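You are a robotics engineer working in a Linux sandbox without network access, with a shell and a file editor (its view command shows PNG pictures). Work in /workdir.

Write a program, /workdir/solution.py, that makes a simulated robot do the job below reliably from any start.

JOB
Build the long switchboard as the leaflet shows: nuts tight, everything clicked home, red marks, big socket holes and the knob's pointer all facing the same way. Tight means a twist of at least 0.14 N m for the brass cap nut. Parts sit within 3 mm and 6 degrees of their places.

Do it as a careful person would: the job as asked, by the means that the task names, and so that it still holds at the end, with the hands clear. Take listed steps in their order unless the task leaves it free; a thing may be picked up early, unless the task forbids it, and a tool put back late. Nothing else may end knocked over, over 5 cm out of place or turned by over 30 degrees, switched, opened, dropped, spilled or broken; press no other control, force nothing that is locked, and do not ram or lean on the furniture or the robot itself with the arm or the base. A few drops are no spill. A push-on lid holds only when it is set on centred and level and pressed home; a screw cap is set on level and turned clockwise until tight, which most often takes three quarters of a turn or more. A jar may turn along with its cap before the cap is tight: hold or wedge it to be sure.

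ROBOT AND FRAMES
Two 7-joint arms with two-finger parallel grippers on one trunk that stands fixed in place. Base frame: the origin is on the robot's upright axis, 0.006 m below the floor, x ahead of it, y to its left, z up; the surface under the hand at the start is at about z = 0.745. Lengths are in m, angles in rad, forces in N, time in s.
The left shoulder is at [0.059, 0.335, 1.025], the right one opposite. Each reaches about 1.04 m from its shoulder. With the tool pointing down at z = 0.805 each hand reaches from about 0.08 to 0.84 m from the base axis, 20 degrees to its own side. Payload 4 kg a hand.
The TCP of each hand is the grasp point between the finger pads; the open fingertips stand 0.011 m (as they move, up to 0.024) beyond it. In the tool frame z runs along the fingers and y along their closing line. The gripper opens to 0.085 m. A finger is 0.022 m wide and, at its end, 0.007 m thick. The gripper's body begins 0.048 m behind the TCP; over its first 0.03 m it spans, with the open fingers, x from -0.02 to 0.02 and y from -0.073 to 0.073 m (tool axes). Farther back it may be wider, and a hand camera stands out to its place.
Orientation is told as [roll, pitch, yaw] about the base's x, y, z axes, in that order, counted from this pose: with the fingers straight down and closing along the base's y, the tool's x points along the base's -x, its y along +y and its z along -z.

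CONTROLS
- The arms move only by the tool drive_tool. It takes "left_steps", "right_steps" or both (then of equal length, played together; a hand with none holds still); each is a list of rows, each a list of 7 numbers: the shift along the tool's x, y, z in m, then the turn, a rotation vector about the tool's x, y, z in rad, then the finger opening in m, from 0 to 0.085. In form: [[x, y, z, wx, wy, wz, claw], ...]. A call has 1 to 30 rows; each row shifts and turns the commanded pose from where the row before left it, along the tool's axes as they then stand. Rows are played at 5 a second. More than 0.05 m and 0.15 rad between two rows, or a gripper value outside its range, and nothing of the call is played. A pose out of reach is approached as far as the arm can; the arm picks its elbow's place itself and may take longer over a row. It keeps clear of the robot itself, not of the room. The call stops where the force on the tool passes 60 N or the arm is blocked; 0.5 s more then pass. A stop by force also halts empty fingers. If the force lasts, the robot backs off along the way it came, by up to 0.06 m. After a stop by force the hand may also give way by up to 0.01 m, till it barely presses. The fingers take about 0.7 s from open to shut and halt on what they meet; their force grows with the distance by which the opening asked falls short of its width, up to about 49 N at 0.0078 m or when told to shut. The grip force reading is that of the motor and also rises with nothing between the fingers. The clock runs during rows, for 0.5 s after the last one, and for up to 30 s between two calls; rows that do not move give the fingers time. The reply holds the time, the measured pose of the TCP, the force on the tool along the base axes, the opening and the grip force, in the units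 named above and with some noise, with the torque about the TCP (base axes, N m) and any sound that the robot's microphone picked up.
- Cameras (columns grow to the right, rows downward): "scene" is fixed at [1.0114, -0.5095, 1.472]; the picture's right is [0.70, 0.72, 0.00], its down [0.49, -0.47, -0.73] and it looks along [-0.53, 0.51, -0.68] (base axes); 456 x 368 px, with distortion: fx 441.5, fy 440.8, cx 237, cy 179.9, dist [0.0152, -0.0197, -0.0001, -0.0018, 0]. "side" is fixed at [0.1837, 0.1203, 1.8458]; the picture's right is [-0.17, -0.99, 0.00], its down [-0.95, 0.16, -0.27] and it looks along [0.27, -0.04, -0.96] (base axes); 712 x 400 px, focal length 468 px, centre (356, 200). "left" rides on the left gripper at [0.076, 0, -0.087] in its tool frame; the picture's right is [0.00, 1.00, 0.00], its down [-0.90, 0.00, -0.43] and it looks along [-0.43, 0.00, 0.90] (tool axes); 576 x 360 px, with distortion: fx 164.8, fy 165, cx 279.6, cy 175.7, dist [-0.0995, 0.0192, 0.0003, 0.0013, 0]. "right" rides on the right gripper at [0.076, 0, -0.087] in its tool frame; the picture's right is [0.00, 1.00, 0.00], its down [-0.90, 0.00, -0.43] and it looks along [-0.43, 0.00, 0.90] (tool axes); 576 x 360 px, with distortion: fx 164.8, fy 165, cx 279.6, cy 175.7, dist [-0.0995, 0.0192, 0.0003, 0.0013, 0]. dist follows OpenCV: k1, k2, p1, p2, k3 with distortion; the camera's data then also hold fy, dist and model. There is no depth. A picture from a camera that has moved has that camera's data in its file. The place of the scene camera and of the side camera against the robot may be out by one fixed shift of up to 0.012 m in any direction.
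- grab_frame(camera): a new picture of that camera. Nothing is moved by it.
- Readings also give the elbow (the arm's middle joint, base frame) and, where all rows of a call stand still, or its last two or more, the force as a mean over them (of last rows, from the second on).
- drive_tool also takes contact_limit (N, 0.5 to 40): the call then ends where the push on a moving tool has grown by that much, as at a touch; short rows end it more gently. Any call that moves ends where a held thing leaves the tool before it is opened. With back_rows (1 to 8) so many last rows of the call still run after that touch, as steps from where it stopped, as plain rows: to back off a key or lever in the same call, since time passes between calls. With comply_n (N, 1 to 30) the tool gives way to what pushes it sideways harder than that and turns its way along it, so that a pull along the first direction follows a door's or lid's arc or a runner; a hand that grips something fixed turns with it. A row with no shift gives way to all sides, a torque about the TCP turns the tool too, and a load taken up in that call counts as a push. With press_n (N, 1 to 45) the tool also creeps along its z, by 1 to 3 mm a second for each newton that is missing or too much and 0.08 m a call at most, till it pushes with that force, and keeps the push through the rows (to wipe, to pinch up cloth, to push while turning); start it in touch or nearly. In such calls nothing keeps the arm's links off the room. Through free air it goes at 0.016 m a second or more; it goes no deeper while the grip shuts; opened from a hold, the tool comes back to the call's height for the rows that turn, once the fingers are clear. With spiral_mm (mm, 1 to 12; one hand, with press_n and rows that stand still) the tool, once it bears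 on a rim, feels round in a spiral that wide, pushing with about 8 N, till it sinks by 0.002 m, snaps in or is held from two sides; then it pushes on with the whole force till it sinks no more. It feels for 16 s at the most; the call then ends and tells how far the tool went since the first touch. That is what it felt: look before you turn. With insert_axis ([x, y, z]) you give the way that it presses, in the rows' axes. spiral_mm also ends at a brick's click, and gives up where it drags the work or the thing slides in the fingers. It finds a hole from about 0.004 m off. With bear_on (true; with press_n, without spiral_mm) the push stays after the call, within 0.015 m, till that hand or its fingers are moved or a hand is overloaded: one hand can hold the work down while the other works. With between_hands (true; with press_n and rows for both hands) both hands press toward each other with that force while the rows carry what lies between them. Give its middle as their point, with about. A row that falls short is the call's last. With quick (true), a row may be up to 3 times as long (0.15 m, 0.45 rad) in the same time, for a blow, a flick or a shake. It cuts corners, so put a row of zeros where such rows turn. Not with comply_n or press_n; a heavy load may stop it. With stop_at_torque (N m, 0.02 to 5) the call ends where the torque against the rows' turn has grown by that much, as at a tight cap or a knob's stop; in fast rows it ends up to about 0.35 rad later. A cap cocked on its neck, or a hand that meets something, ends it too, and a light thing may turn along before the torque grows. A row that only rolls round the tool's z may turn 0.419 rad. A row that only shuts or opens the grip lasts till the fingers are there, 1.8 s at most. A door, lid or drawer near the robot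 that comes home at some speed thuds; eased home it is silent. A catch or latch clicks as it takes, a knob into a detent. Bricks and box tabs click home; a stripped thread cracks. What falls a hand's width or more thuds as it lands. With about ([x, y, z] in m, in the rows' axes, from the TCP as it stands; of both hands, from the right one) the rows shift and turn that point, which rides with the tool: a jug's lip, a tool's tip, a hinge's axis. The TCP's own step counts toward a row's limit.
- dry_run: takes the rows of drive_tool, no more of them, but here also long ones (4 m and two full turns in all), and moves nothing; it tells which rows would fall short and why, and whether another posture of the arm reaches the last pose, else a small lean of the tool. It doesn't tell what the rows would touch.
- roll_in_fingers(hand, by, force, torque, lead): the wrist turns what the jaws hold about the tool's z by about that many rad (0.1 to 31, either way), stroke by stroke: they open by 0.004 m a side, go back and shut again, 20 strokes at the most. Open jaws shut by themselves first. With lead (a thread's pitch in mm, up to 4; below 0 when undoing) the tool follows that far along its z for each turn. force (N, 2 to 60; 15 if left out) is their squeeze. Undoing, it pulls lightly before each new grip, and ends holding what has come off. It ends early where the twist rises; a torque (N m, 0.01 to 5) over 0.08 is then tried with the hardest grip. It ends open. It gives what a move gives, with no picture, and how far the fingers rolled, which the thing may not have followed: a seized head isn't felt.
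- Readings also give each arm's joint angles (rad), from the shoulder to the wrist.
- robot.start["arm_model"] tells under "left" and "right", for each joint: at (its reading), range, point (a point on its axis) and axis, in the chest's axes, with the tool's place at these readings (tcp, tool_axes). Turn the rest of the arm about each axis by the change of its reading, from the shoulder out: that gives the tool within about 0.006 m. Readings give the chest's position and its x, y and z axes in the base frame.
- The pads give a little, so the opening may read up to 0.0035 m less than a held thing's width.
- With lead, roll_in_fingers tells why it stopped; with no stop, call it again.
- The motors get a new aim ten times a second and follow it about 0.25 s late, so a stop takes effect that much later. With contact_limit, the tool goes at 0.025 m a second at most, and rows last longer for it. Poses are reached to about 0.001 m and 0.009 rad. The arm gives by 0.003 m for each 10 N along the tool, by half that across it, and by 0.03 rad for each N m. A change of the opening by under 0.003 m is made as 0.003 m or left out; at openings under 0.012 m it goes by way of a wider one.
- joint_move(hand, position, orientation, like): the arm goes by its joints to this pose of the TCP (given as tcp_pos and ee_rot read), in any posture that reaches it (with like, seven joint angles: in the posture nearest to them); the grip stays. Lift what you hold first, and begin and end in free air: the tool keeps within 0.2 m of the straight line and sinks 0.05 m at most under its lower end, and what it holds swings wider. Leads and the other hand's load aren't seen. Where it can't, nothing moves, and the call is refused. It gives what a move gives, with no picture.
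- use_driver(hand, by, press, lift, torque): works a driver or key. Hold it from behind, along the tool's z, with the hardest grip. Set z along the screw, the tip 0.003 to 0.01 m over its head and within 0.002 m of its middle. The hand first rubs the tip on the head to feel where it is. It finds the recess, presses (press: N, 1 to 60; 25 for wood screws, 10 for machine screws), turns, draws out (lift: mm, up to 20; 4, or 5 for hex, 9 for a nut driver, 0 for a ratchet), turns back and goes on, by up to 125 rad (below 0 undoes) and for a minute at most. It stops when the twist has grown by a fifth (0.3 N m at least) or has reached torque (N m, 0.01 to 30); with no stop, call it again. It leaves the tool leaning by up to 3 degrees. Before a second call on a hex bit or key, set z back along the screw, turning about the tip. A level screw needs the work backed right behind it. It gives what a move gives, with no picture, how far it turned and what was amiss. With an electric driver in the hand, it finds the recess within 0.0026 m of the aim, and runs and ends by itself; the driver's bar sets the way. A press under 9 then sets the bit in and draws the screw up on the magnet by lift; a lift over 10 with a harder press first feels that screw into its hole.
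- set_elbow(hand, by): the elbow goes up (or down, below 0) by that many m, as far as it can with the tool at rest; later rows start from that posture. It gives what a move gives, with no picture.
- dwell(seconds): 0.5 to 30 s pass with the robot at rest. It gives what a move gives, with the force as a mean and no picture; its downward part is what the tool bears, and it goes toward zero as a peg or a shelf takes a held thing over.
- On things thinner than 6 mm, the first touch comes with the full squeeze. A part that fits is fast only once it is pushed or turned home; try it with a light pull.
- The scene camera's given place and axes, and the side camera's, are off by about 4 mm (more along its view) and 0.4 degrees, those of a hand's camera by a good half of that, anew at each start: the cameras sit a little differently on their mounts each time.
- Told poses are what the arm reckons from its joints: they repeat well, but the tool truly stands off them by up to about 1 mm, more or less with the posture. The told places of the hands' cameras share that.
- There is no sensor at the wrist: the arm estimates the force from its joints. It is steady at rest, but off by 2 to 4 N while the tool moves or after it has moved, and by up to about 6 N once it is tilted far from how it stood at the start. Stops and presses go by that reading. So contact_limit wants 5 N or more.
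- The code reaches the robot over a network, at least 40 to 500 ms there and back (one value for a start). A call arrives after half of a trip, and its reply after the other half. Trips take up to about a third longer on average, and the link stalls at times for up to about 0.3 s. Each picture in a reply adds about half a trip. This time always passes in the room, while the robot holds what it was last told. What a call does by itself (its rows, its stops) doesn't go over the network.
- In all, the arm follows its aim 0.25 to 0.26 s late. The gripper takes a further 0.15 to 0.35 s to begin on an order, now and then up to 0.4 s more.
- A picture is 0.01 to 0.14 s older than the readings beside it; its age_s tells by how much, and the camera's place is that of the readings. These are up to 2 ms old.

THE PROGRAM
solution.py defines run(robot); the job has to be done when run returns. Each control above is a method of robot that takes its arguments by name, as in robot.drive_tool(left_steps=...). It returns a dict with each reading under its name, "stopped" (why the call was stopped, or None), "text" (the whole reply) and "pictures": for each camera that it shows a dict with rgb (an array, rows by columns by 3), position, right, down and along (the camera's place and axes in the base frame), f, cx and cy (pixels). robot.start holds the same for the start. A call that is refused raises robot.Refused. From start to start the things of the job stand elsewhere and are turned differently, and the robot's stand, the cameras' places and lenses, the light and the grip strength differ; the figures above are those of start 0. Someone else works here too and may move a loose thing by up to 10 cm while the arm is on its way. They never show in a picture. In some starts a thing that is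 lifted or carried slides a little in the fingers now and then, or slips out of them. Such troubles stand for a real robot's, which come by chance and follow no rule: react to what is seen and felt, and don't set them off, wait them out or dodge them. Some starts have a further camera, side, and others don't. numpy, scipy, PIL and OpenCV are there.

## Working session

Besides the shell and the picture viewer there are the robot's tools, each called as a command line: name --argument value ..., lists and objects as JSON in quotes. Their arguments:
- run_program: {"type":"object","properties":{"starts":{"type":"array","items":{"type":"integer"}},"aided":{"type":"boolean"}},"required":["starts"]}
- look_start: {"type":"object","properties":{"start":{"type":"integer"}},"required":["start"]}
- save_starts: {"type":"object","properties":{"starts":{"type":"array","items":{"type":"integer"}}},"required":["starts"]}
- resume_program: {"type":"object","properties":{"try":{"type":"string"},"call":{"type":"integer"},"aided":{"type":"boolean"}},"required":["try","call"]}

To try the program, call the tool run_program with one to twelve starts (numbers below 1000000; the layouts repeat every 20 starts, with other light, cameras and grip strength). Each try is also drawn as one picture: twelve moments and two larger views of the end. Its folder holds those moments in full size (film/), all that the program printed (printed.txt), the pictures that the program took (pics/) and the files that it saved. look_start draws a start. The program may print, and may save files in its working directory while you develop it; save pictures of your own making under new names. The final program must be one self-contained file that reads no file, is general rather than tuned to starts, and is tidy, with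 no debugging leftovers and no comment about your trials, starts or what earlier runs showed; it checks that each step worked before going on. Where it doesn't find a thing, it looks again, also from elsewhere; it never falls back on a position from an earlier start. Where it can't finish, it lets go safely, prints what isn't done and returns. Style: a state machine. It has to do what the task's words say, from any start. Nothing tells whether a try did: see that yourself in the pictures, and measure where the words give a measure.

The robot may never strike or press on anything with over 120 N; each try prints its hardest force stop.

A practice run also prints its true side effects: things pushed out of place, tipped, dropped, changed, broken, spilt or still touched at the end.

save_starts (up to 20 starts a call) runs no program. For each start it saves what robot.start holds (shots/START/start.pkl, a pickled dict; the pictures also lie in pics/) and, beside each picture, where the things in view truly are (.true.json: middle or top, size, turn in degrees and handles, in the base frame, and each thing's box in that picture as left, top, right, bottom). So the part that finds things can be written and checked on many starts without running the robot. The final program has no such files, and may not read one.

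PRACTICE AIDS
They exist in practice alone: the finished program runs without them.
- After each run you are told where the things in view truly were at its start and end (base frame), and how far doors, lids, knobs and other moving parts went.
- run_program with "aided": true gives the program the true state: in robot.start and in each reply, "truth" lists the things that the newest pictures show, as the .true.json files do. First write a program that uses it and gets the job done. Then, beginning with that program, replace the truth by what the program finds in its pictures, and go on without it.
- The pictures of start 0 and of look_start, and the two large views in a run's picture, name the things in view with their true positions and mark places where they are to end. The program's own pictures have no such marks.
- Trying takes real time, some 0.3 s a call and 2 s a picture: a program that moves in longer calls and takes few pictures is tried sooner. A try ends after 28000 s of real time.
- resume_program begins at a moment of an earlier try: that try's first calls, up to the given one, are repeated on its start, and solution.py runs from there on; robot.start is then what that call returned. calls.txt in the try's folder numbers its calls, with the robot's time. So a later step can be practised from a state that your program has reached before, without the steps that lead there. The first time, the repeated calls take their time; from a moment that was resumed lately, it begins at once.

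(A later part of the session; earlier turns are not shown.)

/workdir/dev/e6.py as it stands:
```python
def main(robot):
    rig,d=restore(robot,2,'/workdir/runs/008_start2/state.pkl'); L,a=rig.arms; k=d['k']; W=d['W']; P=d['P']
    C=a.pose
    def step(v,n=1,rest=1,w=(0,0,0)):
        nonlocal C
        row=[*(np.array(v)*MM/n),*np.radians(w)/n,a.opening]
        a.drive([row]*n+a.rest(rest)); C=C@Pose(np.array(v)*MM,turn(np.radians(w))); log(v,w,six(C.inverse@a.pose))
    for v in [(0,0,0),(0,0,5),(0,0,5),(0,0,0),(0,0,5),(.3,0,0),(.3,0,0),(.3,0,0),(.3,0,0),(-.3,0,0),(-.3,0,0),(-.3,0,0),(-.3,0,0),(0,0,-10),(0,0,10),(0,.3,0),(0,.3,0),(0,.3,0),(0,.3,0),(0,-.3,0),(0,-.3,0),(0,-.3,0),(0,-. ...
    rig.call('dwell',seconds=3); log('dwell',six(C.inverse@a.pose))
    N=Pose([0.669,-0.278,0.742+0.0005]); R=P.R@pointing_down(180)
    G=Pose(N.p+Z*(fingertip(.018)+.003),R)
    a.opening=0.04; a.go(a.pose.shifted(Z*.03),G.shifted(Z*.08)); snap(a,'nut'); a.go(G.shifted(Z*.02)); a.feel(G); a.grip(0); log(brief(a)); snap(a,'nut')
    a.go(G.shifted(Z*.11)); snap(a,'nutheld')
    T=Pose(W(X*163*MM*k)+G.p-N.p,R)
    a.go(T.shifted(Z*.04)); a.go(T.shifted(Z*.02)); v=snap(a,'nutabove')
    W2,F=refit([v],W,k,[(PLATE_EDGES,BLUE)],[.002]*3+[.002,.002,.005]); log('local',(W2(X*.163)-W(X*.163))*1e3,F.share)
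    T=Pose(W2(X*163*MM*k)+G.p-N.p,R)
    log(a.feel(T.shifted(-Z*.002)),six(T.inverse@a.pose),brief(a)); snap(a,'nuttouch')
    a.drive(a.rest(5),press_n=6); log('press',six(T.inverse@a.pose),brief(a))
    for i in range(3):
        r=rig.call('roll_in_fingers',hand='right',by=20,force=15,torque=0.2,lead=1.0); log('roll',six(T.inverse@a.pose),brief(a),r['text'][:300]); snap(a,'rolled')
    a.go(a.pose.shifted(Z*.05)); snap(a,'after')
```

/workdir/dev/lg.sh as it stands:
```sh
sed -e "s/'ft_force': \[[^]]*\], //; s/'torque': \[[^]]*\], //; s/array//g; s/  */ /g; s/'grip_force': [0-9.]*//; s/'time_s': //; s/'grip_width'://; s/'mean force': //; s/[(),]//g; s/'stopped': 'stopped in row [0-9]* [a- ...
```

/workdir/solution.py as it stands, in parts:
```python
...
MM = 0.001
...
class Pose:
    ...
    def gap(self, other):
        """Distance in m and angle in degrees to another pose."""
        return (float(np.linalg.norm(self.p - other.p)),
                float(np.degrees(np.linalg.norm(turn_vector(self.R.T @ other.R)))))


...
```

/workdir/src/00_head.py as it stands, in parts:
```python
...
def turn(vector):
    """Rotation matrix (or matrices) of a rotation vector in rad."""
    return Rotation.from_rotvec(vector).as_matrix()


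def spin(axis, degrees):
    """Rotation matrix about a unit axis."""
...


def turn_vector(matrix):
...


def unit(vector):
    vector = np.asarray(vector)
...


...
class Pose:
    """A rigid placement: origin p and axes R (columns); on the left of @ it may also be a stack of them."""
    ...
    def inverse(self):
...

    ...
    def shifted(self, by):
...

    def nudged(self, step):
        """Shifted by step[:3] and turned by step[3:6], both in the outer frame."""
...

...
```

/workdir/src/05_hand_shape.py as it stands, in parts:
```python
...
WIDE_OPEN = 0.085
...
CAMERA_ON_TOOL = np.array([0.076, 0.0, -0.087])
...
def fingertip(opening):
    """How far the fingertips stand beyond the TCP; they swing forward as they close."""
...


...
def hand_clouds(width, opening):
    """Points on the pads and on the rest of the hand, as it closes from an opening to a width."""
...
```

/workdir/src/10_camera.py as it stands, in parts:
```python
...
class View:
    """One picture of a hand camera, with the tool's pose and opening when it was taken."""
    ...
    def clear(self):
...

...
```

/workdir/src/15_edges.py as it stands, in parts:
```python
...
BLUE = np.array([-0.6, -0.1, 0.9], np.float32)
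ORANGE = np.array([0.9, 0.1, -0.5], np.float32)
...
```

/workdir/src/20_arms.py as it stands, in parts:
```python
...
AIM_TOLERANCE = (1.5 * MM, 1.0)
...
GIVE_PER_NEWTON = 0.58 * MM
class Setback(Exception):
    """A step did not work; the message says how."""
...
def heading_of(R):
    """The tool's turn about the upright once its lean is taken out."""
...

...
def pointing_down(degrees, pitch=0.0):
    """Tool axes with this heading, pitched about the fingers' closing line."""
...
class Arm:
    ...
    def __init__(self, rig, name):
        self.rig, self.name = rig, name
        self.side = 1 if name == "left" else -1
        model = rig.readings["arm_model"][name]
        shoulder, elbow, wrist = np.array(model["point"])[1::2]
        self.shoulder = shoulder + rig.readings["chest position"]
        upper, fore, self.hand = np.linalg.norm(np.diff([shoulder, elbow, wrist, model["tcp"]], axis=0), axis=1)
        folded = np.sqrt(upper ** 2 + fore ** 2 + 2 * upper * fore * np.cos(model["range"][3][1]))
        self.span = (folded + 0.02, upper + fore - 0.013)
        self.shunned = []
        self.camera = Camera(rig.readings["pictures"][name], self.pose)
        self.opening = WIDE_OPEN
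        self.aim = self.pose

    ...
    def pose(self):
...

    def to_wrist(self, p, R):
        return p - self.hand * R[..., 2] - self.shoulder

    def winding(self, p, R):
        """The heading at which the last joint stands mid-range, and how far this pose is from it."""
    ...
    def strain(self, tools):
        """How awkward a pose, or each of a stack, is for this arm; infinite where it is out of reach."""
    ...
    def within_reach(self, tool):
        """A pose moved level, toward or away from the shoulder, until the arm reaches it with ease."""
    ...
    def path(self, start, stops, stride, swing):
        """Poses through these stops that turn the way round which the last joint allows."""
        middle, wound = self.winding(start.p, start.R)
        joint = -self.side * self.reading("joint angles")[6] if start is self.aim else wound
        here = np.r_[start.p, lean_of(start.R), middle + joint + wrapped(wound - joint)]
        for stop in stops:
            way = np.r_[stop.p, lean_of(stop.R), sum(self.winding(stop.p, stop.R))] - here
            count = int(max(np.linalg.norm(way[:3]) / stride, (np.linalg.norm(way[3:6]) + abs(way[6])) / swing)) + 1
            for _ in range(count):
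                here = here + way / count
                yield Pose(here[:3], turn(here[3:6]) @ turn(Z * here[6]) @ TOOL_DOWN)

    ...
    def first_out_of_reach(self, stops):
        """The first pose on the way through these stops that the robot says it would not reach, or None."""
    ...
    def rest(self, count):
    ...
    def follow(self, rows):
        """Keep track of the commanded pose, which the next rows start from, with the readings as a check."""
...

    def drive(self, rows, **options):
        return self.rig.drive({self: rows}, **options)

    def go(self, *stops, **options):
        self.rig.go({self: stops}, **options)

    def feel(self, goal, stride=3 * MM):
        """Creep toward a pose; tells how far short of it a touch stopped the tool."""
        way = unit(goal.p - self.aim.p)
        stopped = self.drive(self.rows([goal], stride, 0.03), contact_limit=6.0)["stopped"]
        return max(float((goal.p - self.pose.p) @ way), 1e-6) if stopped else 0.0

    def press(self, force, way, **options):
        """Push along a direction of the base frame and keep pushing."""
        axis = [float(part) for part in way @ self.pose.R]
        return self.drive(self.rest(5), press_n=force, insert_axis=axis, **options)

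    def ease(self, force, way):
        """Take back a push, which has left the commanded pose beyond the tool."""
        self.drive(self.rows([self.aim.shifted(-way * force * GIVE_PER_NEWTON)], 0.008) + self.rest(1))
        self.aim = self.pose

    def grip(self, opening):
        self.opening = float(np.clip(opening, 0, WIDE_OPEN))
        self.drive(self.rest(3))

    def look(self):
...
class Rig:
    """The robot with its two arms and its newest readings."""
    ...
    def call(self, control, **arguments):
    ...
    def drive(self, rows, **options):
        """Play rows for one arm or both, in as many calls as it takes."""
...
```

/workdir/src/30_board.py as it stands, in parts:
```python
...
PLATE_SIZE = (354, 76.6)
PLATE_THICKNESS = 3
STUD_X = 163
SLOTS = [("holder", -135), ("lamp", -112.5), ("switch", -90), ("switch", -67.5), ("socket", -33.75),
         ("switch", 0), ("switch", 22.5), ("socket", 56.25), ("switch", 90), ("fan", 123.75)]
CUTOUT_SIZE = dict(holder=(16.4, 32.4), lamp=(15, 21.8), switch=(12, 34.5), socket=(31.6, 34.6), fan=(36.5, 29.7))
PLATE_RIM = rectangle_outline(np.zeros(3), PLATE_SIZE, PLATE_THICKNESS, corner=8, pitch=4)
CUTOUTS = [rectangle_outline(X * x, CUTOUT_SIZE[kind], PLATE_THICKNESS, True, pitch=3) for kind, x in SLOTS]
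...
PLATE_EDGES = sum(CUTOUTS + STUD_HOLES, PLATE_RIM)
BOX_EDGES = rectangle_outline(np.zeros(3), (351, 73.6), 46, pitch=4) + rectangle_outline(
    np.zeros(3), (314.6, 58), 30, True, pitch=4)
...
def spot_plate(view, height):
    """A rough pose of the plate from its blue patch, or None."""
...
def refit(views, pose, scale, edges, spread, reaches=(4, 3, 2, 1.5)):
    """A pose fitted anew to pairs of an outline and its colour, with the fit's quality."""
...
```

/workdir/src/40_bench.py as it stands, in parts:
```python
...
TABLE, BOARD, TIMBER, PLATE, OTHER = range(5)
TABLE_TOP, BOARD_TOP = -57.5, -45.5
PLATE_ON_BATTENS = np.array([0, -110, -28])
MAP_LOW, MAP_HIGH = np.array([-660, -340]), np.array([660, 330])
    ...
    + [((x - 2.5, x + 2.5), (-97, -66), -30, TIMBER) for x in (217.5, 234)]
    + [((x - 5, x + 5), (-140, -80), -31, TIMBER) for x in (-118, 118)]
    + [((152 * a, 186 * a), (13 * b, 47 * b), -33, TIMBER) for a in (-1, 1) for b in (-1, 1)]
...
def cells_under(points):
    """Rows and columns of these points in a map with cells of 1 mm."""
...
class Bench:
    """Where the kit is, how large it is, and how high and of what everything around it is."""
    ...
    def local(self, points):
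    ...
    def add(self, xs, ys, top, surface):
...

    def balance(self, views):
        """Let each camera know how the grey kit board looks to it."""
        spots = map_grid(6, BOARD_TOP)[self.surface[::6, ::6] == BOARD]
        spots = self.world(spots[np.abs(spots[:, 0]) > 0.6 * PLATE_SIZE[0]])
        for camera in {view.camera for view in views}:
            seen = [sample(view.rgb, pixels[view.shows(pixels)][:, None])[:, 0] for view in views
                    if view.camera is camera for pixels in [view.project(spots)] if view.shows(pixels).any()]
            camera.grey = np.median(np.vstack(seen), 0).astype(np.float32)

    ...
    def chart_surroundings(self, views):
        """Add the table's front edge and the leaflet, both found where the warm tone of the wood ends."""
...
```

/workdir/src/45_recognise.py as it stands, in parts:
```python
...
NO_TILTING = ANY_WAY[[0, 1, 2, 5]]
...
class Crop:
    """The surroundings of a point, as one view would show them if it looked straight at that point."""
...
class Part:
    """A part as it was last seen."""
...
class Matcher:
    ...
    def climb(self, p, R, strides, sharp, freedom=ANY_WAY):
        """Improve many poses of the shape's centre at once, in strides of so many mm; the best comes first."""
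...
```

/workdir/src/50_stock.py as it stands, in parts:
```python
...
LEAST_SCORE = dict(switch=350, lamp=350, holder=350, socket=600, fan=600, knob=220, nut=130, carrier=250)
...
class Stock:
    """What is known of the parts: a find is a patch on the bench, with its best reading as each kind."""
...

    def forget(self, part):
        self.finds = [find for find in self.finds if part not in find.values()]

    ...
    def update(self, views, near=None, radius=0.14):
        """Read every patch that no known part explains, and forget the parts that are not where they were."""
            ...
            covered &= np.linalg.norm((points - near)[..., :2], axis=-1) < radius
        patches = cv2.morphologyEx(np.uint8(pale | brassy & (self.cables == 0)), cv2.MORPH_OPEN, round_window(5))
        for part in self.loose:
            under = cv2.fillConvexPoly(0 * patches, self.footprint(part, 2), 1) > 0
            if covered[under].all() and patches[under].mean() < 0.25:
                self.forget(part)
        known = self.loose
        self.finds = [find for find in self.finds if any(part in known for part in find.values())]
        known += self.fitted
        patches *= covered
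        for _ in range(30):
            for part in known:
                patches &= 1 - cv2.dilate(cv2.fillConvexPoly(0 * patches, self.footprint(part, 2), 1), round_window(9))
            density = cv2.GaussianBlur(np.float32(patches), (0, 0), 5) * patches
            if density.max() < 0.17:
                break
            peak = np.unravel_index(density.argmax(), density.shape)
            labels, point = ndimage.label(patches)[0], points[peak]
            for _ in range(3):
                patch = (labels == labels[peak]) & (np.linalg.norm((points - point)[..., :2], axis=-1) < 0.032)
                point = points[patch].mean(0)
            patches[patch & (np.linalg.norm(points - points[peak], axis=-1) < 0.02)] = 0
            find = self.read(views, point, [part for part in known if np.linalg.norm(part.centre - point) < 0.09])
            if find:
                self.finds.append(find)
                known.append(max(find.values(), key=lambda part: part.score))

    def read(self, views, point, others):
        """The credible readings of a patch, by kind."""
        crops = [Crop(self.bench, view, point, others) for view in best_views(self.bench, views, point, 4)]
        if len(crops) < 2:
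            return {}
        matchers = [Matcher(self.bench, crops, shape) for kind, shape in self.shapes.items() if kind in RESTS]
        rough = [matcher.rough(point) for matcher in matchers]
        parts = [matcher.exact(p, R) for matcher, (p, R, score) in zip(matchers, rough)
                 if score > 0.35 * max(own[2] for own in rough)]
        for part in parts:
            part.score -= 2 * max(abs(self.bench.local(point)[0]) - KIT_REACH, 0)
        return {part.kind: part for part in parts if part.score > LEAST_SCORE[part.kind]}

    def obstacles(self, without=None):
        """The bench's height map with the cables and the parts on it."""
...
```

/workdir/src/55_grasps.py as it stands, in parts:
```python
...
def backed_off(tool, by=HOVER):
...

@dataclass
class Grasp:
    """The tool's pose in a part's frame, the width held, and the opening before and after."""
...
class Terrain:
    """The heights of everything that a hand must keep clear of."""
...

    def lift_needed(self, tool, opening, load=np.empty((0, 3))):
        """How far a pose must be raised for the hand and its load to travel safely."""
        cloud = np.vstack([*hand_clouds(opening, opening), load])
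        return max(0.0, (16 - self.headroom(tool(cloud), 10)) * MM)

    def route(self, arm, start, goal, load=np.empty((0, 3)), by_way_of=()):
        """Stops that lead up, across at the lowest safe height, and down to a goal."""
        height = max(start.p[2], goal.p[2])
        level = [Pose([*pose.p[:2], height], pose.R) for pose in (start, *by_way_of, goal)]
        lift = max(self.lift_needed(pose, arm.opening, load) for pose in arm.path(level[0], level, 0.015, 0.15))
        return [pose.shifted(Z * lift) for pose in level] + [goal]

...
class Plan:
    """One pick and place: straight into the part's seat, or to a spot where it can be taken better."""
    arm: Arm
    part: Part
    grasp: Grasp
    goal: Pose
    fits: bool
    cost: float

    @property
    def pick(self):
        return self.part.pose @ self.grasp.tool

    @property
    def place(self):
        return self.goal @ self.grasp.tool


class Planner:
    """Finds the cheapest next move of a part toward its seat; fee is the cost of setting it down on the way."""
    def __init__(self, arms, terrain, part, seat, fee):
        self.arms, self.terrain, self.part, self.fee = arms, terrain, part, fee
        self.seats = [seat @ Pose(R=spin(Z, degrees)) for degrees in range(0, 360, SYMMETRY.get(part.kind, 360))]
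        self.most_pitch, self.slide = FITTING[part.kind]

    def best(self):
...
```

```bash
cd /workdir
python - <<'EOF'
p='src/20_arms.py'; s=open(p).read()
a=s.index('    def drive(self, rows, **options):\n        """Play')
s=s[:a]+'''    def drive(self, rows, **options):
        """Play rows for one arm or both, as many as one call takes."""
        count = min(max(map(len, rows.values())), 30)
        rows = {arm: (own + arm.rest(count))[:count] for arm, own in rows.items()}
        self.call("drive_tool", **{f"{arm.name}_steps": own for arm, own in rows.items()}, **options)
        for arm in self.arms:
            arm.follow(rows.get(arm, arm.rest(1)))
        return self.readings

    def go(self, goals, quick=False, exact=True):
        """Move one arm or both through free air, and make sure that they got there."""
        pace = dict(stride=0.08, swing=0.26) if quick else {}
        for _ in range(4):
            rows = {arm: arm.rows([goal], **pace) + arm.rest(1) for arm, goal in goals.items()}
            stopped = self.drive(rows, quick=quick)["stopped"]
            if stopped and ("left the tool" not in stopped or any(arm.opening == 0 for arm in goals)):
                raise Setback(stopped)
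            goals = {arm: goal for arm, goal in goals.items() if np.greater(arm.pose.gap(goal), AIM_TOLERANCE).any()}
            if not (goals and exact):
                return
        for arm, goal in goals.items():
            arm.shunned.append(goal)
        raise Setback("a pose was out of reach")


'''
s=s.replace('''        self.rig.go({self: stops}, **options)
''','''        for stop in stops:
            if np.greater(self.aim.gap(stop), (0.1 * MM, 0.1)).any():
                self.rig.go({self: stop}, **options)
''')
s=s.replace('''    def to_wrist(self''','''    @property
    def holding(self):
        return self.opening == 0 and self.width > 3 * MM

    def to_wrist(self''')
open(p,'w').write(s)

p='src/45_recognise.py'; s=open(p).read()
s+='''class Tracker(Matcher):
    """Corrects the pose of a part that does not rest on the bench, as far as the pictures insist."""

    def __init__(self, bench, views, part, held):
        super().__init__(bench, [Crop(bench, view, part.centre, held=held) for view in views], part.shape)
        self.expected = part

    def doubt(self, p, R, sharp):
        shift = np.linalg.norm(p - self.expected.centre, axis=-1) / MM
        tilt = np.degrees(np.linalg.norm(R[..., 2] - self.expected.pose.R[:, 2], axis=-1))
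        return 6 * shift + 3 * tilt

    def corrected(self, freedom):
        starts = 3 * np.vstack([0 * freedom[0], freedom, -freedom])
        p, R, scores = self.climb(self.expected.centre + starts[:, :3], turn(starts[:, 3:]) @ self.expected.pose.R,
                                  (1.5, 1.5, 1, 0.7, 0.5, 0.3), True, freedom)
        return self.part(p[0], R[0], scores[0])


'''
open(p,'w').write(s)

p='src/40_bench.py'; s=open(p).read()
s=s.replace('''    def balance(self''','''    def mount_plate(self):
        for x, size, surface in [(x, CUTOUT_SIZE[kind], TIMBER) for kind, x in SLOTS] + [(0, PLATE_SIZE, PLATE)]:
            self.add(*(np.outer(size, [-0.5, 0.5]) + [[x], [0]]), PLATE_THICKNESS, surface)

    def balance(self''')
open(p,'w').write(s)

p='src/50_stock.py'; s=open(p).read()
s=s.replace('''    def forget(self, part):''','''    @property
    def missing(self):
        return len(self.wanted) - len(self.fitted) - len(self.loose)

    def expect(self, part):
        self.finds.append({part.kind: part})

    def forget(self, part):''')
s=s.replace('''        known += self.fitted
        patches *= covered
''','''        known += self.fitted
        if near is not None:
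            known += self.read(views, near, known)
        patches *= covered
''')
s=s.replace('''            find = self.read(views, point, [part for part in known if np.linalg.norm(part.centre - point) < 0.09])
            if find:
                self.finds.append(find)
                known.append(max(find.values(), key=lambda part: part.score))
''','''            known += self.read(views, point, known)
''')
s=s.replace('''    def read(self, views, point, others):
        """The credible readings of a patch, by kind."""
''','''    def read(self, views, point, known):
        """Note the credible readings of what lies at a point; gives a list with the best one, if any."""
        others = [part for part in known if np.linalg.norm(part.centre - point) < 0.09]
''').replace('''            return {}
        matchers''','''            return []
        matchers''')
s=s.replace('''        return {part.kind: part for part in parts if part.score > LEAST_SCORE[part.kind]}
''','''        find = {part.kind: part for part in parts if part.score > LEAST_SCORE[part.kind]}
        self.finds.append(find)
        return sorted(find.values(), key=lambda part: part.score)[-1:]
''')
open(p,'w').write(s)

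p='src/55_grasps.py'; s=open(p).read()
s=s.replace(", load=np.empty((0, 3)), by_way_of=()):",", load=np.empty((0, 3))):").replace("for pose in (start, *by_way_of, goal)]","for pose in (start, goal)]")
open(p,'w').write(s)
EOF
cat > src/60_skills.py <<'EOF'
# ---------------------------------------------------------------------------
# What one arm can do
# ---------------------------------------------------------------------------

TABLE_HEIGHT = 0.745
NEARLY_SHUT, ON_FLANGE_ENDS, BESIDE_CUTOUTS, BESIDE_FLANGES = 0.002, 0.036, 0.05, 0.061
NOT_ENTERED = 8.3 * MM
NUT_TORQUE, NUT_PITCH = 0.28, 0.8

# Where a part lies in the tool frame in the three pictures that fix its pose
PART_IN_VIEWS = np.array([[0.1, 0.09, 0.055], [0.1, -0.09, 0.055], [-0.015, 0, 0.055]])


def parking_pose(arm):
    return Pose([0.4, 0.52 * arm.side, TABLE_HEIGHT + 0.22], pointing_down(180))


def camera_over(arm, frame, point, heading, roll=0):
    """The reachable tool pose that brings the camera nearest to a point of the plate's or the box's frame."""
    R = frame.R @ pointing_down(heading + 90) @ spin(X, roll)
    return arm.within_reach(Pose(frame(point) - R @ CAMERA_ON_TOOL, R))


def viewpoints(arm, terrain, point, heading):
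    """Poses from which the arm sees a point from three sides; it leans outward where the point is far."""
    hinge = unit(np.cross(point - arm.shoulder, Z))
    for lean in (0, 10, 20, 30):
        R = spin(hinge, lean) @ pointing_down(heading)
        tools = [Pose(point - R @ offset, R) for offset in PART_IN_VIEWS]
        tools = [tool.shifted(Z * terrain.lift_needed(tool, WIDE_OPEN)) for tool in tools]
        if all(np.linalg.norm(arm.to_wrist(tool.p, R)) < arm.span[1] for tool in tools):
            break
    return [tool.shifted(Z * terrain.lift_needed(tool, WIDE_OPEN)) for tool in map(arm.within_reach, tools)]


def fingertips_on(point, R, opening):
    """The pose with these axes in which the lowest part of the fingertips is around a point."""
    pads = hand_clouds(opening, opening)[0] @ R.T
    lowest = pads[pads[:, 2] < pads[:, 2].min() + 0.5 * MM].mean(0)
    return Pose(point - lowest + R[:, 1] * (lowest @ R[:, 1]), R)


def touching_axes(arm, spot):
    """The easiest tool axes for touching a spot of the plate with the fingers spread across it."""
    pitches = np.arange(-30, 31, 5)
    axes = np.array([spot.R @ pointing_down(heading, pitch) for heading in (0, 180) for pitch in pitches])
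    return axes[np.argmin(arm.strain(Pose(spot.p - 0.02 * axes[..., 2], axes)) + np.abs(np.tile(pitches, 2)) / 3)]


def touch(arm, spot, opening, above=0.013, below=0.004):
    """Feel down with the fingertips; tells how far above the spot they meet something."""
    level = fingertips_on(spot.p, touching_axes(arm, spot), opening)
    arm.grip(opening)
    arm.go(level.shifted(Z * above))
    if not arm.feel(level.shifted(-Z * (below + 6 * GIVE_PER_NEWTON))):
        raise Setback("the fingertips met nothing")
    return arm.pose.p[2] - level.p[2]


def rise(arm, by=0.015):
    arm.go(arm.aim.shifted(Z * by))


def height_over_seat(arm, seat, plate, opening):
    """How far a part stands above its seat, felt against the plate beside it."""
    part = touch(arm, seat, opening)
    rise(arm)
    beside = touch(arm, seat.shifted(-Z * plate.inverse(seat.p)[2]), BESIDE_FLANGES)
    rise(arm, 0.045)
    return part - beside


def take(arm, plan):
    """Close on the part from the hovering pose and ease it off its bed; gives its pose in the tool frame."""
    grasp = plan.grasp
    swing = fingertip(grasp.width) - fingertip(grasp.opening)
    short = arm.feel(backed_off(plan.pick, -swing - 0.7 * MM))
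    trouble = short > 5 * MM and "the fingers met something on their way in"
    if not trouble:
        arm.go(backed_off(plan.pick, short))
        arm.grip(0)
        if abs(arm.width - grasp.width) > 3 * MM + max(grasp.opening - grasp.width - 10 * MM, 0):
            trouble = f"the fingers closed to {arm.width / MM:.0f} mm instead of {grasp.width / MM:.0f} mm"
        elif arm.feel(arm.aim.shifted(Z * 0.015), 5 * MM, 10.0) and arm.holding:
            trouble = "the part did not come free"
    if trouble:
        arm.grip(grasp.opening)
        arm.shunned.append(plan.pick)
        raise Setback(trouble)
    return grasp.tool.inverse.shifted(Z * short)


def let_go(arm, opening):
    arm.grip(opening)
    arm.go(backed_off(arm.aim))


def put_down(arm, tool, opening):
    """Lower the held part from just above a pose until it bears, and let go."""
    arm.feel(tool.shifted(-Z * 2 * MM))
    let_go(arm, opening)


def slide_in(arm, tool):
    """Lower the held part into its seat, feeling round for the way in where it lands on the rim."""
    arm.feel(tool.shifted(Z * MM))
    for width in (3, 5):
        if arm.pose.p[2] - tool.p[2] > NOT_ENTERED:
            arm.press(9, -Z, spiral_mm=width)
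            arm.ease(9, -Z)
    if arm.pose.p[2] - tool.p[2] > NOT_ENTERED:
        raise Setback("it did not enter its seat")


def click_home(arm, seat, plate, opening):
    """Press a part that sits loosely in its seat with the fingertips until it clicks."""
    if not -2.5 * MM < touch(arm, seat, opening) < NOT_ENTERED:
        raise Setback("it is not in its seat")
    for force in (25, 35, 45):
        clicked = "snap" in str(arm.press(force, -Z).get("heard"))
        if clicked:
            break
    arm.ease(force, -Z)
    rise(arm)
    if not clicked and height_over_seat(arm, seat, plate, opening) > 0.7 * MM:
        raise Setback("it did not click home")


def screw_tight(arm, seat, plate, width):
    """Roll a nut that sits on its stud down until it is tight."""
    if not -2 * MM < touch(arm, seat, NEARLY_SHUT, above=0.015) < NOT_ENTERED:
        raise Setback("it is not on its stud")
    rise(arm, 0.005)
    for _ in range(6):
        arm.grip(width + 0.012)
        upright = pointing_down(np.degrees(heading_of(arm.pose.R)))
        arm.go(fingertips_on(seat.p - Z * 7.5 * MM, upright, width))
        reply = arm.rig.call("roll_in_fingers", hand=arm.name, by=20.0, force=15.0, torque=NUT_TORQUE, lead=NUT_PITCH)
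        arm.aim, arm.opening = arm.pose, arm.width
        if "rose to the torque" in str(reply["stopped"]):
            break
    else:
        raise Setback("it did not get tight")
    arm.grip(width + 0.012)
    rise(arm, 0.025)
    if height_over_seat(arm, seat, plate, NEARLY_SHUT) > 1.5 * MM:
        raise Setback("it jammed before it was down")


EOF
python - <<'EOF'
p='/workdir/src/20_arms.py'; s=open(p).read()
s=s.replace("def feel(self, goal, stride=3 * MM):","def feel(self, goal, stride=3 * MM, force=6.0):").replace("contact_limit=6.0","contact_limit=force")
s=s.replace('''        self.opening = float(np.clip(opening, 0, WIDE_OPEN))
        self.drive(self.rest(3))''','''        if opening != self.opening:
            self.opening = float(opening)
            self.drive(self.rest(3))''')
open(p,'w').write(s)
EOF
cat > src/70_builder.py <<'EOF'
# ---------------------------------------------------------------------------
# The state machine
# ---------------------------------------------------------------------------

MOST_SETBACKS, MOST_STOPOVERS = 8, 10
SLIGHTLY, ANYHOW = [0.003] * 3 + [0.001, 0.001, 0.01], [0.004] * 3 + [0.04, 0.04, 0.03]


class State(Enum):
    FIND_KIT = auto()
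    CALIBRATE = auto()
    SURVEY = auto()
    CHOOSE = auto()
    LOCATE = auto()
    PICK = auto()
    SET_DOWN = auto()
    ALIGN = auto()
    INSERT = auto()
    FASTEN = auto()
    RECOVER = auto()
    FINISH = auto()
    DONE = auto()


@dataclass(eq=False)
class Job:
    """A part to fit: its kind, where its top belongs (mm from the middle of the plate's top), and what it goes on."""
    kind: str
    x: float
    z: float
    needs: str = "plate"
    stopovers: int = 0
    setbacks: int = 0

    def __str__(self):
        return f"{self.kind} at {self.x:+.0f} mm"


def leaflet():
    """The jobs in the leaflet's order."""
    slot = dict(SLOTS)
    return [Job("plate", 0, 0, "box"), Job("nut", STUD_X, 13.7), Job("nut", -STUD_X, 13.7),
            *(Job(kind, x, FLANGE) for step in ("socket", "switch", "holder", "lamp", "fan")
              for kind, x in SLOTS if kind == step),
            Job("knob", slot["fan"], 22, "fan"), Job("carrier", slot["holder"], 17.3, "holder")]


class Builder:
    """Each state is a method of the same name that returns the next state or raises a Setback."""

    def __init__(self, robot):
        self.rig = Rig(robot)
        self.views = [View(arm.camera, robot.start["pictures"][arm.name], arm.width) for arm in self.rig.arms]
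        self.jobs, self.failed = leaflet(), []
        self.plate, self.scale = None, 1.0
        self.bench = self.stock = None
        self.surveys = self.sought_in_vain = 0
        self.plan = self.hold = None

    def run(self):
        state = State.FIND_KIT
        while state is not State.DONE:
            state = self.step(state)

    def step(self, state):
        try:
            return getattr(self, state.name.lower())()
        except Setback as setback:
            print(f"{self.job}, {state.name}: {setback}")
            self.job.setbacks += 1
            return State.RECOVER if self.job.setbacks < MOST_SETBACKS + 3 else State.FINISH

    # ---- what the states share ----

    @property
    def job(self):
        return self.jobs[0]

    @property
    def arm(self):
        return self.plan.arm

    @property
    def seat(self):
        if self.job.kind == "plate":
            return self.bench.pose(0, 0, PLATE_THICKNESS)
        return self.plate @ Pose(np.array([self.job.x, 0, self.job.z]) * MM * self.scale)

    @property
    def seated_tool(self):
        """Where the tool is when the held part is in its seat, turned the way that was planned."""
        seat = min(equivalent_seats(self.seat, self.job.kind), key=lambda pose: pose.gap(self.plan.goal)[1])
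        return seat @ self.hold.inverse

    def terrain(self, without=None):
        return Terrain(self.bench, self.stock.obstacles(without))

    def best_plan(self, parts):
        fee = 10 + 4 * self.job.stopovers
        plans = [Planner(self.rig.arms, self.terrain(part), part, self.seat, fee).best() for part in parts]
        if not any(plans):
            for arm in self.rig.arms:
                arm.shunned.clear()
            for part in parts:
                self.stock.forget(part)
            raise Setback("there is no way to take it")
        return min(filter(None, plans), key=lambda plan: plan.cost)

    def park(self, arm):
        goal = parking_pose(arm)
        if arm.pose.gap(goal)[0] > 0.02:
            arm.go(arm.within_reach(arm.pose.shifted(Z * max(goal.p[2] - 0.06 - arm.pose.p[2], 0))), exact=False)
            arm.opening = WIDE_OPEN
            arm.go(goal, quick=True)

    def make_room_for(self, arm):
        self.park(next(other for other in self.rig.arms if other is not arm))

    def travel(self, goal):
        """Bring the working hand, with whatever it holds, over everything to a pose."""
        load = self.hold(self.plan.part.shape.cloud[::20]) if self.hold else np.empty((0, 3))
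        self.arm.go(*self.terrain().route(self.arm, self.arm.aim, goal, load), quick=not self.hold)
        if self.hold and not self.arm.holding:
            raise Setback("it slipped out of the fingers")

    def porch(self, tool):
        """From the tool's pose at the seat, the pose in front of the box in which part and seat are both in view."""
        return tool.shifted(self.bench.box.R @ [0, -0.105, 0.04])

    def refit_plate(self, views, spread=SLIGHTLY):
        filled = [self.plate.inverse(part.pose.p)[0] / MM / self.scale for part in self.stock.fitted] if self.stock else []
        edges = sum((cutout for cutout, (_, x) in zip(CUTOUTS, SLOTS) if not np.isclose(x, filled, atol=10).any()), PLATE_RIM)
        plate, fit = refit(views, self.plate, self.scale, [(edges, BLUE)], spread)
        if fit.share > 0.35:
            self.plate = plate
        return fit.share > 0.35

    def seek_plate(self, arm):
        """Fit the plate where it was last seen, or else wherever it shows now."""
        for height in (0.17, 0.27):
            views = []
            for side in (-1, 1):
                arm.go(camera_over(arm, self.bench.box, [0.1 * side, -0.05, height], 180), quick=True, exact=False)
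                views.append(arm.look())
            for guess in [self.plate] + [spot_plate(view, self.plate.p[2]) for view in views]:
                if guess:
                    self.plate = refit(views, guess, self.scale, [(PLATE_RIM, BLUE)], 3 * np.array(ANYHOW), (10, 8, 6, 3))[0]
                    if self.refit_plate(views, ANYHOW):
                        return
        raise Setback("it is not in sight")

    # ---- the states ----

    def find_kit(self):
        for x, y in ((0.5, 0.25), (0.4, 0.4), (0.6, 0.2)):
            guesses = list(filter(None, (spot_plate(view, TABLE_HEIGHT + 0.028) for view in self.views)))
            if guesses:
                break
            self.rig.go({arm: Pose([x, y * arm.side, TABLE_HEIGHT + 0.3], pointing_down(180)) for arm in self.rig.arms})
            self.views = [arm.look() for arm in self.rig.arms]
        else:
            raise Setback("the kit is not in sight")
        self.rig.go({arm: camera_over(arm, guesses[0], [-0.25 * arm.side, 0.03, 0.28], 180) for arm in self.rig.arms},
                    quick=True, exact=False)
        views, self.views = self.views + [arm.look() for arm in self.rig.arms], []
        self.plate, self.scale, _ = calibrate(views, guesses[0], 1.0, PLATE_RIM, (10, 10, 6, 4, 2))
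        return State.CALIBRATE

    def calibrate(self):
        """Find how the cameras sit on the hands by looking at the plate and by touching it; then find the box."""
        views = []
        for arm in self.rig.arms:
            self.make_room_for(arm)
            for x, y, z, turned, roll in ((-0.16, 0.06, 0.17, 90, 0), (-0.02, 0.1, 0.17, 90, 0), (-0.1, 0.08, 0.2, 0, -30),
                                          (0.13, 0.04, 0.18, -90, 0)):
                arm.go(camera_over(arm, self.plate, [x * arm.side, y, z], 180 + turned * arm.side, roll * arm.side),
                       quick=True, exact=False)
                views.append(arm.look())
        plate, scale, _ = calibrate(views, self.plate, self.scale, PLATE_RIM, (7, 7, 4, 2))
        self.plate, self.scale, fit = calibrate(views, plate, scale, PLATE_EDGES, (2, 1.5, 1.5))
        if fit.share < 0.5:
            raise Setback("the pictures of it do not agree")
        box = self.plate @ Pose(-PLATE_ON_BATTENS * MM * self.scale)
        for arm in reversed(self.rig.arms):
            self.make_room_for(arm)
            batten = Pose(X * -BATTEN_X * arm.side * MM * self.scale)
            arm.go(Pose(self.plate(batten.p) + Z * 0.08, touching_axes(arm, self.plate @ batten)), quick=True)
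            if not self.refit_plate([arm.look()]):
                raise Setback("it is not where it was")
            arm.camera.mount = arm.camera.mount.shifted(-Z * touch(arm, self.plate @ batten, BESIDE_CUTOUTS, below=0.007))
            rise(arm, 0.07)
        box, fit = refit(views, box, self.scale, [(BOX_EDGES, ORANGE)], SLIGHTLY)
        if fit.share < 0.25:
            raise Setback("the box is not in sight")
        self.bench = Bench(box, self.scale)
        self.stock = Stock(self.bench, [job.kind for job in self.jobs[1:]])
        return State.SURVEY

    def survey(self):
        """Sweep both cameras over the bench, along another zigzag each time."""
        views = []
        for arm in self.rig.arms:
            self.park(arm)
        for step in range(9):
            y, z = (-0.13, 0.01)[(step + self.surveys) % 2], 0.125 + 0.03 * (self.job.kind != "plate")
            self.rig.go({arm: camera_over(arm, self.bench.box, [step / 16 - 0.25 - 0.28 * arm.side, y, z], 180 + 90 * arm.side)
                         for arm in self.rig.arms}, quick=True, exact=False)
            views += [arm.look() for arm in self.rig.arms]
        if not self.surveys:
            self.bench.balance(views)
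            self.bench.chart_surroundings(views)
        self.stock.update(views)
        self.surveys, self.sought_in_vain = self.surveys + 1, self.stock.missing
        return State.CHOOSE

    def choose(self):
        while self.jobs and (self.job.setbacks >= MOST_SETBACKS or self.job.stopovers >= MOST_STOPOVERS
                             or self.job.needs in [job.kind for job in self.failed]):
            self.failed.append(self.jobs.pop(0))
        if not self.jobs:
            return State.FINISH
        parts = [part for part in [Part(self.stock.shapes["plate"], self.plate), *self.stock.loose] if part.kind == self.job.kind]
        if not parts or self.stock.missing > self.sought_in_vain:
            self.job.setbacks += 2 * (not parts)
            return State.SURVEY
        self.plan = self.best_plan(parts)
        return State.LOCATE

    def locate(self):
        """Look closely at the chosen part and plan anew for how it lies now."""
        arm, part = self.arm, self.plan.part
        self.make_room_for(arm)
        if part.kind == "plate":
            self.seek_plate(arm)
            self.plan = self.best_plan([Part(part.shape, self.plate)])
            return State.PICK
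        views, arm.opening = [], WIDE_OPEN
        middle, wound = arm.winding(self.plan.pick.p, self.plan.pick.R)
        for tool in viewpoints(arm, self.terrain(), part.centre, np.degrees(middle + np.clip(wound, -1.8, 1.8))):
            self.travel(tool)
            views.append(arm.look())
        self.stock.forget(part)
        others = self.stock.loose
        self.stock.update(views, part.centre)
        found = [seen for seen in self.stock.loose if seen not in others and seen.kind == self.job.kind
                 and np.linalg.norm(seen.centre - part.centre) < 0.03]
        if not found:
            self.job.setbacks += 1
            return State.CHOOSE
        self.plan = self.best_plan(found)
        return State.PICK

    def pick(self):
        arm, plan = self.arm, self.plan
        onward = [self.porch(plan.place)] * plan.fits + [plan.place.shifted(Z * 0.04), plan.place]
        beyond_reach = arm.first_out_of_reach([backed_off(plan.pick), plan.pick, plan.pick.shifted(Z * 0.05), *onward])
        if beyond_reach:
            arm.shunned.append(min(plan.pick, plan.place, key=beyond_reach.gap))
            self.job.setbacks += 0.2
            self.plan = self.best_plan([plan.part])
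            return State.PICK if self.job.setbacks < MOST_SETBACKS else State.CHOOSE
        arm.opening = plan.grasp.opening
        self.travel(backed_off(plan.pick))
        self.hold = take(arm, plan)
        self.stock.forget(plan.part)
        return State.ALIGN if plan.fits else State.SET_DOWN

    def set_down(self):
        tool = self.plan.goal @ self.hold.inverse
        self.travel(tool.shifted(Z * 0.012))
        put_down(self.arm, tool, self.plan.grasp.opening)
        self.leave_at(self.plan.goal)
        self.job.stopovers += 1
        return State.CHOOSE

    def leave_at(self, pose):
        """Note that the part is out of the hand and about where it must be."""
        self.plan, self.hold = replace(self.plan, part=replace(self.plan.part, pose=pose)), None
        if self.job.kind == "plate":
            self.plate = pose
        else:
            self.stock.expect(self.plan.part)

    def align(self):
        """In front of the box, see how the part sits in the fingers and where its seat is now."""
        self.travel(self.porch(self.plan.place))
        view = self.arm.look()
        held = view.tool @ self.hold
        if self.job.kind == "plate":
            held = refit([view], held, self.scale, [(PLATE_EDGES, BLUE)], ANYHOW)[0]
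            self.bench.box = refit([view], self.bench.box, self.scale, [(BOX_EDGES, ORANGE)], SLIGHTLY)[0]
        else:
            x, y, z = view.tool.R.T
            freedom = [[*x * MM, 0, 0, 0], [*z * MM, 0, 0, 0], [0, 0, 0, *y * 0.06]]
            held = Tracker(self.bench, [view], Part(self.plan.part.shape, held), True).corrected(np.array(freedom)).pose
            if not self.refit_plate([view]):
                raise Setback("the plate is not where it was")
        hold = view.tool.inverse @ held
        if np.greater(hold.gap(self.hold), (7 * MM, 15)).any():
            raise Setback("it slid too far in the fingers")
        self.hold = hold
        return State.INSERT

    def insert(self):
        tool = self.seated_tool
        self.travel(tool.shifted(Z * 0.022))
        slide_in(self.arm, tool)
        self.leave_at(tool @ self.hold)
        let_go(self.arm, self.plan.grasp.opening)
        return State.FASTEN

    def fasten(self):
        arm, kind = self.arm, self.job.kind
        if kind == "plate":
            self.seek_plate(arm)
            if np.greater(self.plate.gap(self.seat), (3 * MM, 1.2)).any():
                raise Setback("it does not lie flat on the box")
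            self.bench.mount_plate()
        else:
            if kind == "nut":
                screw_tight(arm, self.seat, self.plate, self.plan.grasp.width)
            else:
                if kind == "knob":
                    self.set_pointer()
                click_home(arm, self.seat, self.plate, ON_FLANGE_ENDS if kind in CUTOUT_SIZE else NEARLY_SHUT)
            self.stock.forget(self.plan.part)
            self.stock.fitted.append(self.plan.part)
        self.jobs.pop(0)
        for arm in self.rig.arms:
            arm.shunned.clear()
        return State.CHOOSE

    def set_pointer(self):
        """Turn the knob, which still sits loosely on its shaft, until its pointer faces the right way."""
        arm, grasp = self.arm, self.plan.grasp
        for _ in range(3):
            arm.grip(WIDE_OPEN)
            knob = Tracker(self.bench, [arm.look()], self.plan.part, False).corrected(NO_TILTING)
            error = turn_vector(knob.pose.R @ self.seat.R.T) * Z
            if abs(np.degrees(error[2])) < 3.5:
                return
            arm.grip(grasp.opening)
            arm.feel(self.seat.shifted(Z * MM) @ grasp.tool)
            arm.grip(0)
            arm.go(self.seat.nudged(np.r_[Z * MM, -error]) @ grasp.tool, exact=False)
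            let_go(arm, grasp.opening)

    def recover(self):
        """Put back what is held, get the hand clear, and look where the part has got to."""
        if not self.stock:
            for arm in self.rig.arms:
                self.park(arm)
                arm.camera.mount = arm.camera.told_mount
            return State.FIND_KIT
        if not self.plan:
            return State.CHOOSE
        arm = self.arm
        arm.drive(arm.rest(4))
        if self.hold and arm.holding:
            self.plan = replace(self.plan, goal=self.plan.part.pose)
            return State.SET_DOWN
        if self.hold:
            fallen = arm.pose @ self.hold
            spot = self.bench.local(fallen(self.plan.part.shape.centre))
            self.leave_at(fallen.shifted(Z * (self.bench.height[cells_under(spot)] + 10 - spot[2]) * MM))
        arm.grip(max(arm.opening, self.plan.grasp.opening))
        arm.go(backed_off(arm.pose), exact=False)
        return State.LOCATE if self.job.setbacks < MOST_SETBACKS and self.plan.part in self.stock.loose else State.CHOOSE

    def finish(self):
        for arm in self.rig.arms:
            try:
                if arm.holding:
                    put_down(arm, arm.aim.shifted(-Z * 0.085), self.plan.grasp.opening)
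                self.park(arm)
            except Setback as setback:
                print(f"The {arm.name} hand is not parked: {setback}")
        undone = self.failed + self.jobs
        print(f"Not done: {', '.join(map(str, undone))}." if undone else "The switchboard is built.")
        return State.DONE


def run(robot):
    Builder(robot).run()
EOF
python - <<'EOF'
p='/workdir/src/55_grasps.py'; s=open(p).read()
s=s.replace("self.seats = [seat @ Pose(R=spin(Z, degrees)) for degrees in range(0, 360, SYMMETRY.get(part.kind, 360))]","self.seats = equivalent_seats(seat, part.kind)")
s=s.replace('''@dataclass
class Grasp:''','''def equivalent_seats(seat, kind):
    return [seat @ Pose(R=spin(Z, degrees)) for degrees in range(0, 360, SYMMETRY.get(kind, 360))]


@dataclass
class Grasp:''')
open(p,'w').write(s)
p='/workdir/src/40_bench.py'; s=open(p).read()
s=s.replace("for x in (-118, 118)]","for x in (-BATTEN_X, BATTEN_X)]").replace("PLATE_ON_BATTENS = np.array([0, -110, -28])","PLATE_ON_BATTENS, BATTEN_X = np.array([0, -110, -28]), 118")
open(p,'w').write(s)
EOF
cat dev/truth.py; python - <<'EOF'
import pickle
p=pickle.load(open('/workdir/runs/014_start2/pics.pkl','rb'))
print(len(p)); t=p[-1]['truth']; print(str(t)[:900])
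EOF
ls runs/014_start2 runs/016_start2; tail -3 runs/014_start2/calls.txt | cut -c1-200; grep -m3 TOUCH <(sh dev/lg.sh runs/014_start2/calls.log) | cut -c1-250
```

```text
import json,glob,pickle
def truth(s):
    out=[]
    for f in sorted(glob.glob(f'/workdir/shots/{s}/pics/*.true.json')):
        for t in json.load(open(f))['things']:
            if not any(o['name']==t['name'] and o.get('centre')==t.get('centre') for o in out): out.append(t)
    return out
if __name__=='__main__':
    for s in range(20):
        T=truth(s)
        st=pickle.load(open(f'/workdir/shots/{s}/start.pkl','rb'))
        print('==',s,len(T),list(st['pictures']),st['left_tcp_pos'],st['right_tcp_pos'],[ (p['rgb'].shape[:2],p['f']) for p in st['pictures'].values()])
        if s in(1,2,3,4):
          for t in sorted(T,key=lambda t:t['name']):
            print('   ',t['name'],t['centre'],t['size'],t['yaw'],t['tilt'],t['foot_top_z'],{k:v for k,v in t.items() if k not in('name','centre','size','yaw','tilt','foot_top_z','box')} or '')
19
[{'name': 'long cover plate', 'centre': [0.555, -0.026, 0.802], 'size': [0.359, 0.078, 0.003], 'yaw': -86.0, 'tilt': 0, 'foot_top_z': [0.8, 0.803]}, {'name': 'brass cap nut', 'centre': [0.567, -0.192, 0.81], 'size': [0.019, 0.019, 0.014], 'yaw': -75.0, 'tilt': 0, 'foot_top_z': [0.803, 0.817]}, {'name': 'brass cap nut', 'centre': [0.669, -0.341, 0.749], 'size': [0.019, 0.019, 0.014], 'yaw': -121.0, 'tilt': 0, 'foot_top_z': [0.742, 0.756]}, {'name': 'clip-in socket', 'centre': [0.559, -0.083, 0.798], 'size': [0.045, 0.056, 0.021], 'yaw': -86.0, 'tilt': 0, 'foot_top_z': [0.787, 0.808]}, {'name': 'clip-in socket', 'centre': [0.63, -0.436, 0.766], 'size': [0.045, 0.056, 0.021], 'yaw': 166.0, 'tilt': 3, 'foot_top_z': [0.754, 0.778]}, {'name': 'clip-in switch', 'centre':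 [0.549, 0.065, 0.801], 'size': [0.022, 0.056, 0.024], 'yaw': -86.0, 'tilt': 0, 'foot_top_z': [0.789, 0.813]}, {'name': 'clip-
runs/014_start2:
calls.log
calls.txt
film
film.png
log.txt
pics
pics.pkl
printed.txt
solution.py
state.pkl

runs/016_start2:
calls.log
calls.txt
film
film.png
log.txt
pics
pics.pkl
printed.txt
solution.py
248 519.8 s drive_tool
249 521.5 s drive_tool
250 525.0 s drive_tool
drive r 6 {'contact_limit': 7.0} [557.1 -83.7 824.7] err [ 0.2 0. -4.1 0.1 0.1 0. ] {TOUCH 303.5  0.0555 } [ 0.59 0.8 0.24 1.42 -0.21 0.95 -1.8 ]
drive r 6 {'contact_limit': 7.0} [ 562.7 -151.1 840.6] err [ -0.3 0.2 -20.3 0.4 -0. 0. ] {TOUCH 332.1  0.0559 } [ 0.49 0.73 0.25 1.5 -0.21 0.93 -1.67]
drive r 6 {'contact_limit': 7.0} [ 563.4 -150.9 838.5] err [-0.2 0.5 -4.8 0.1 0.1 0. ] {TOUCH 365.8  0.0262 } [ 0.09 0.79 -0.44 1.47 0.37 0.96 -2.12]
```

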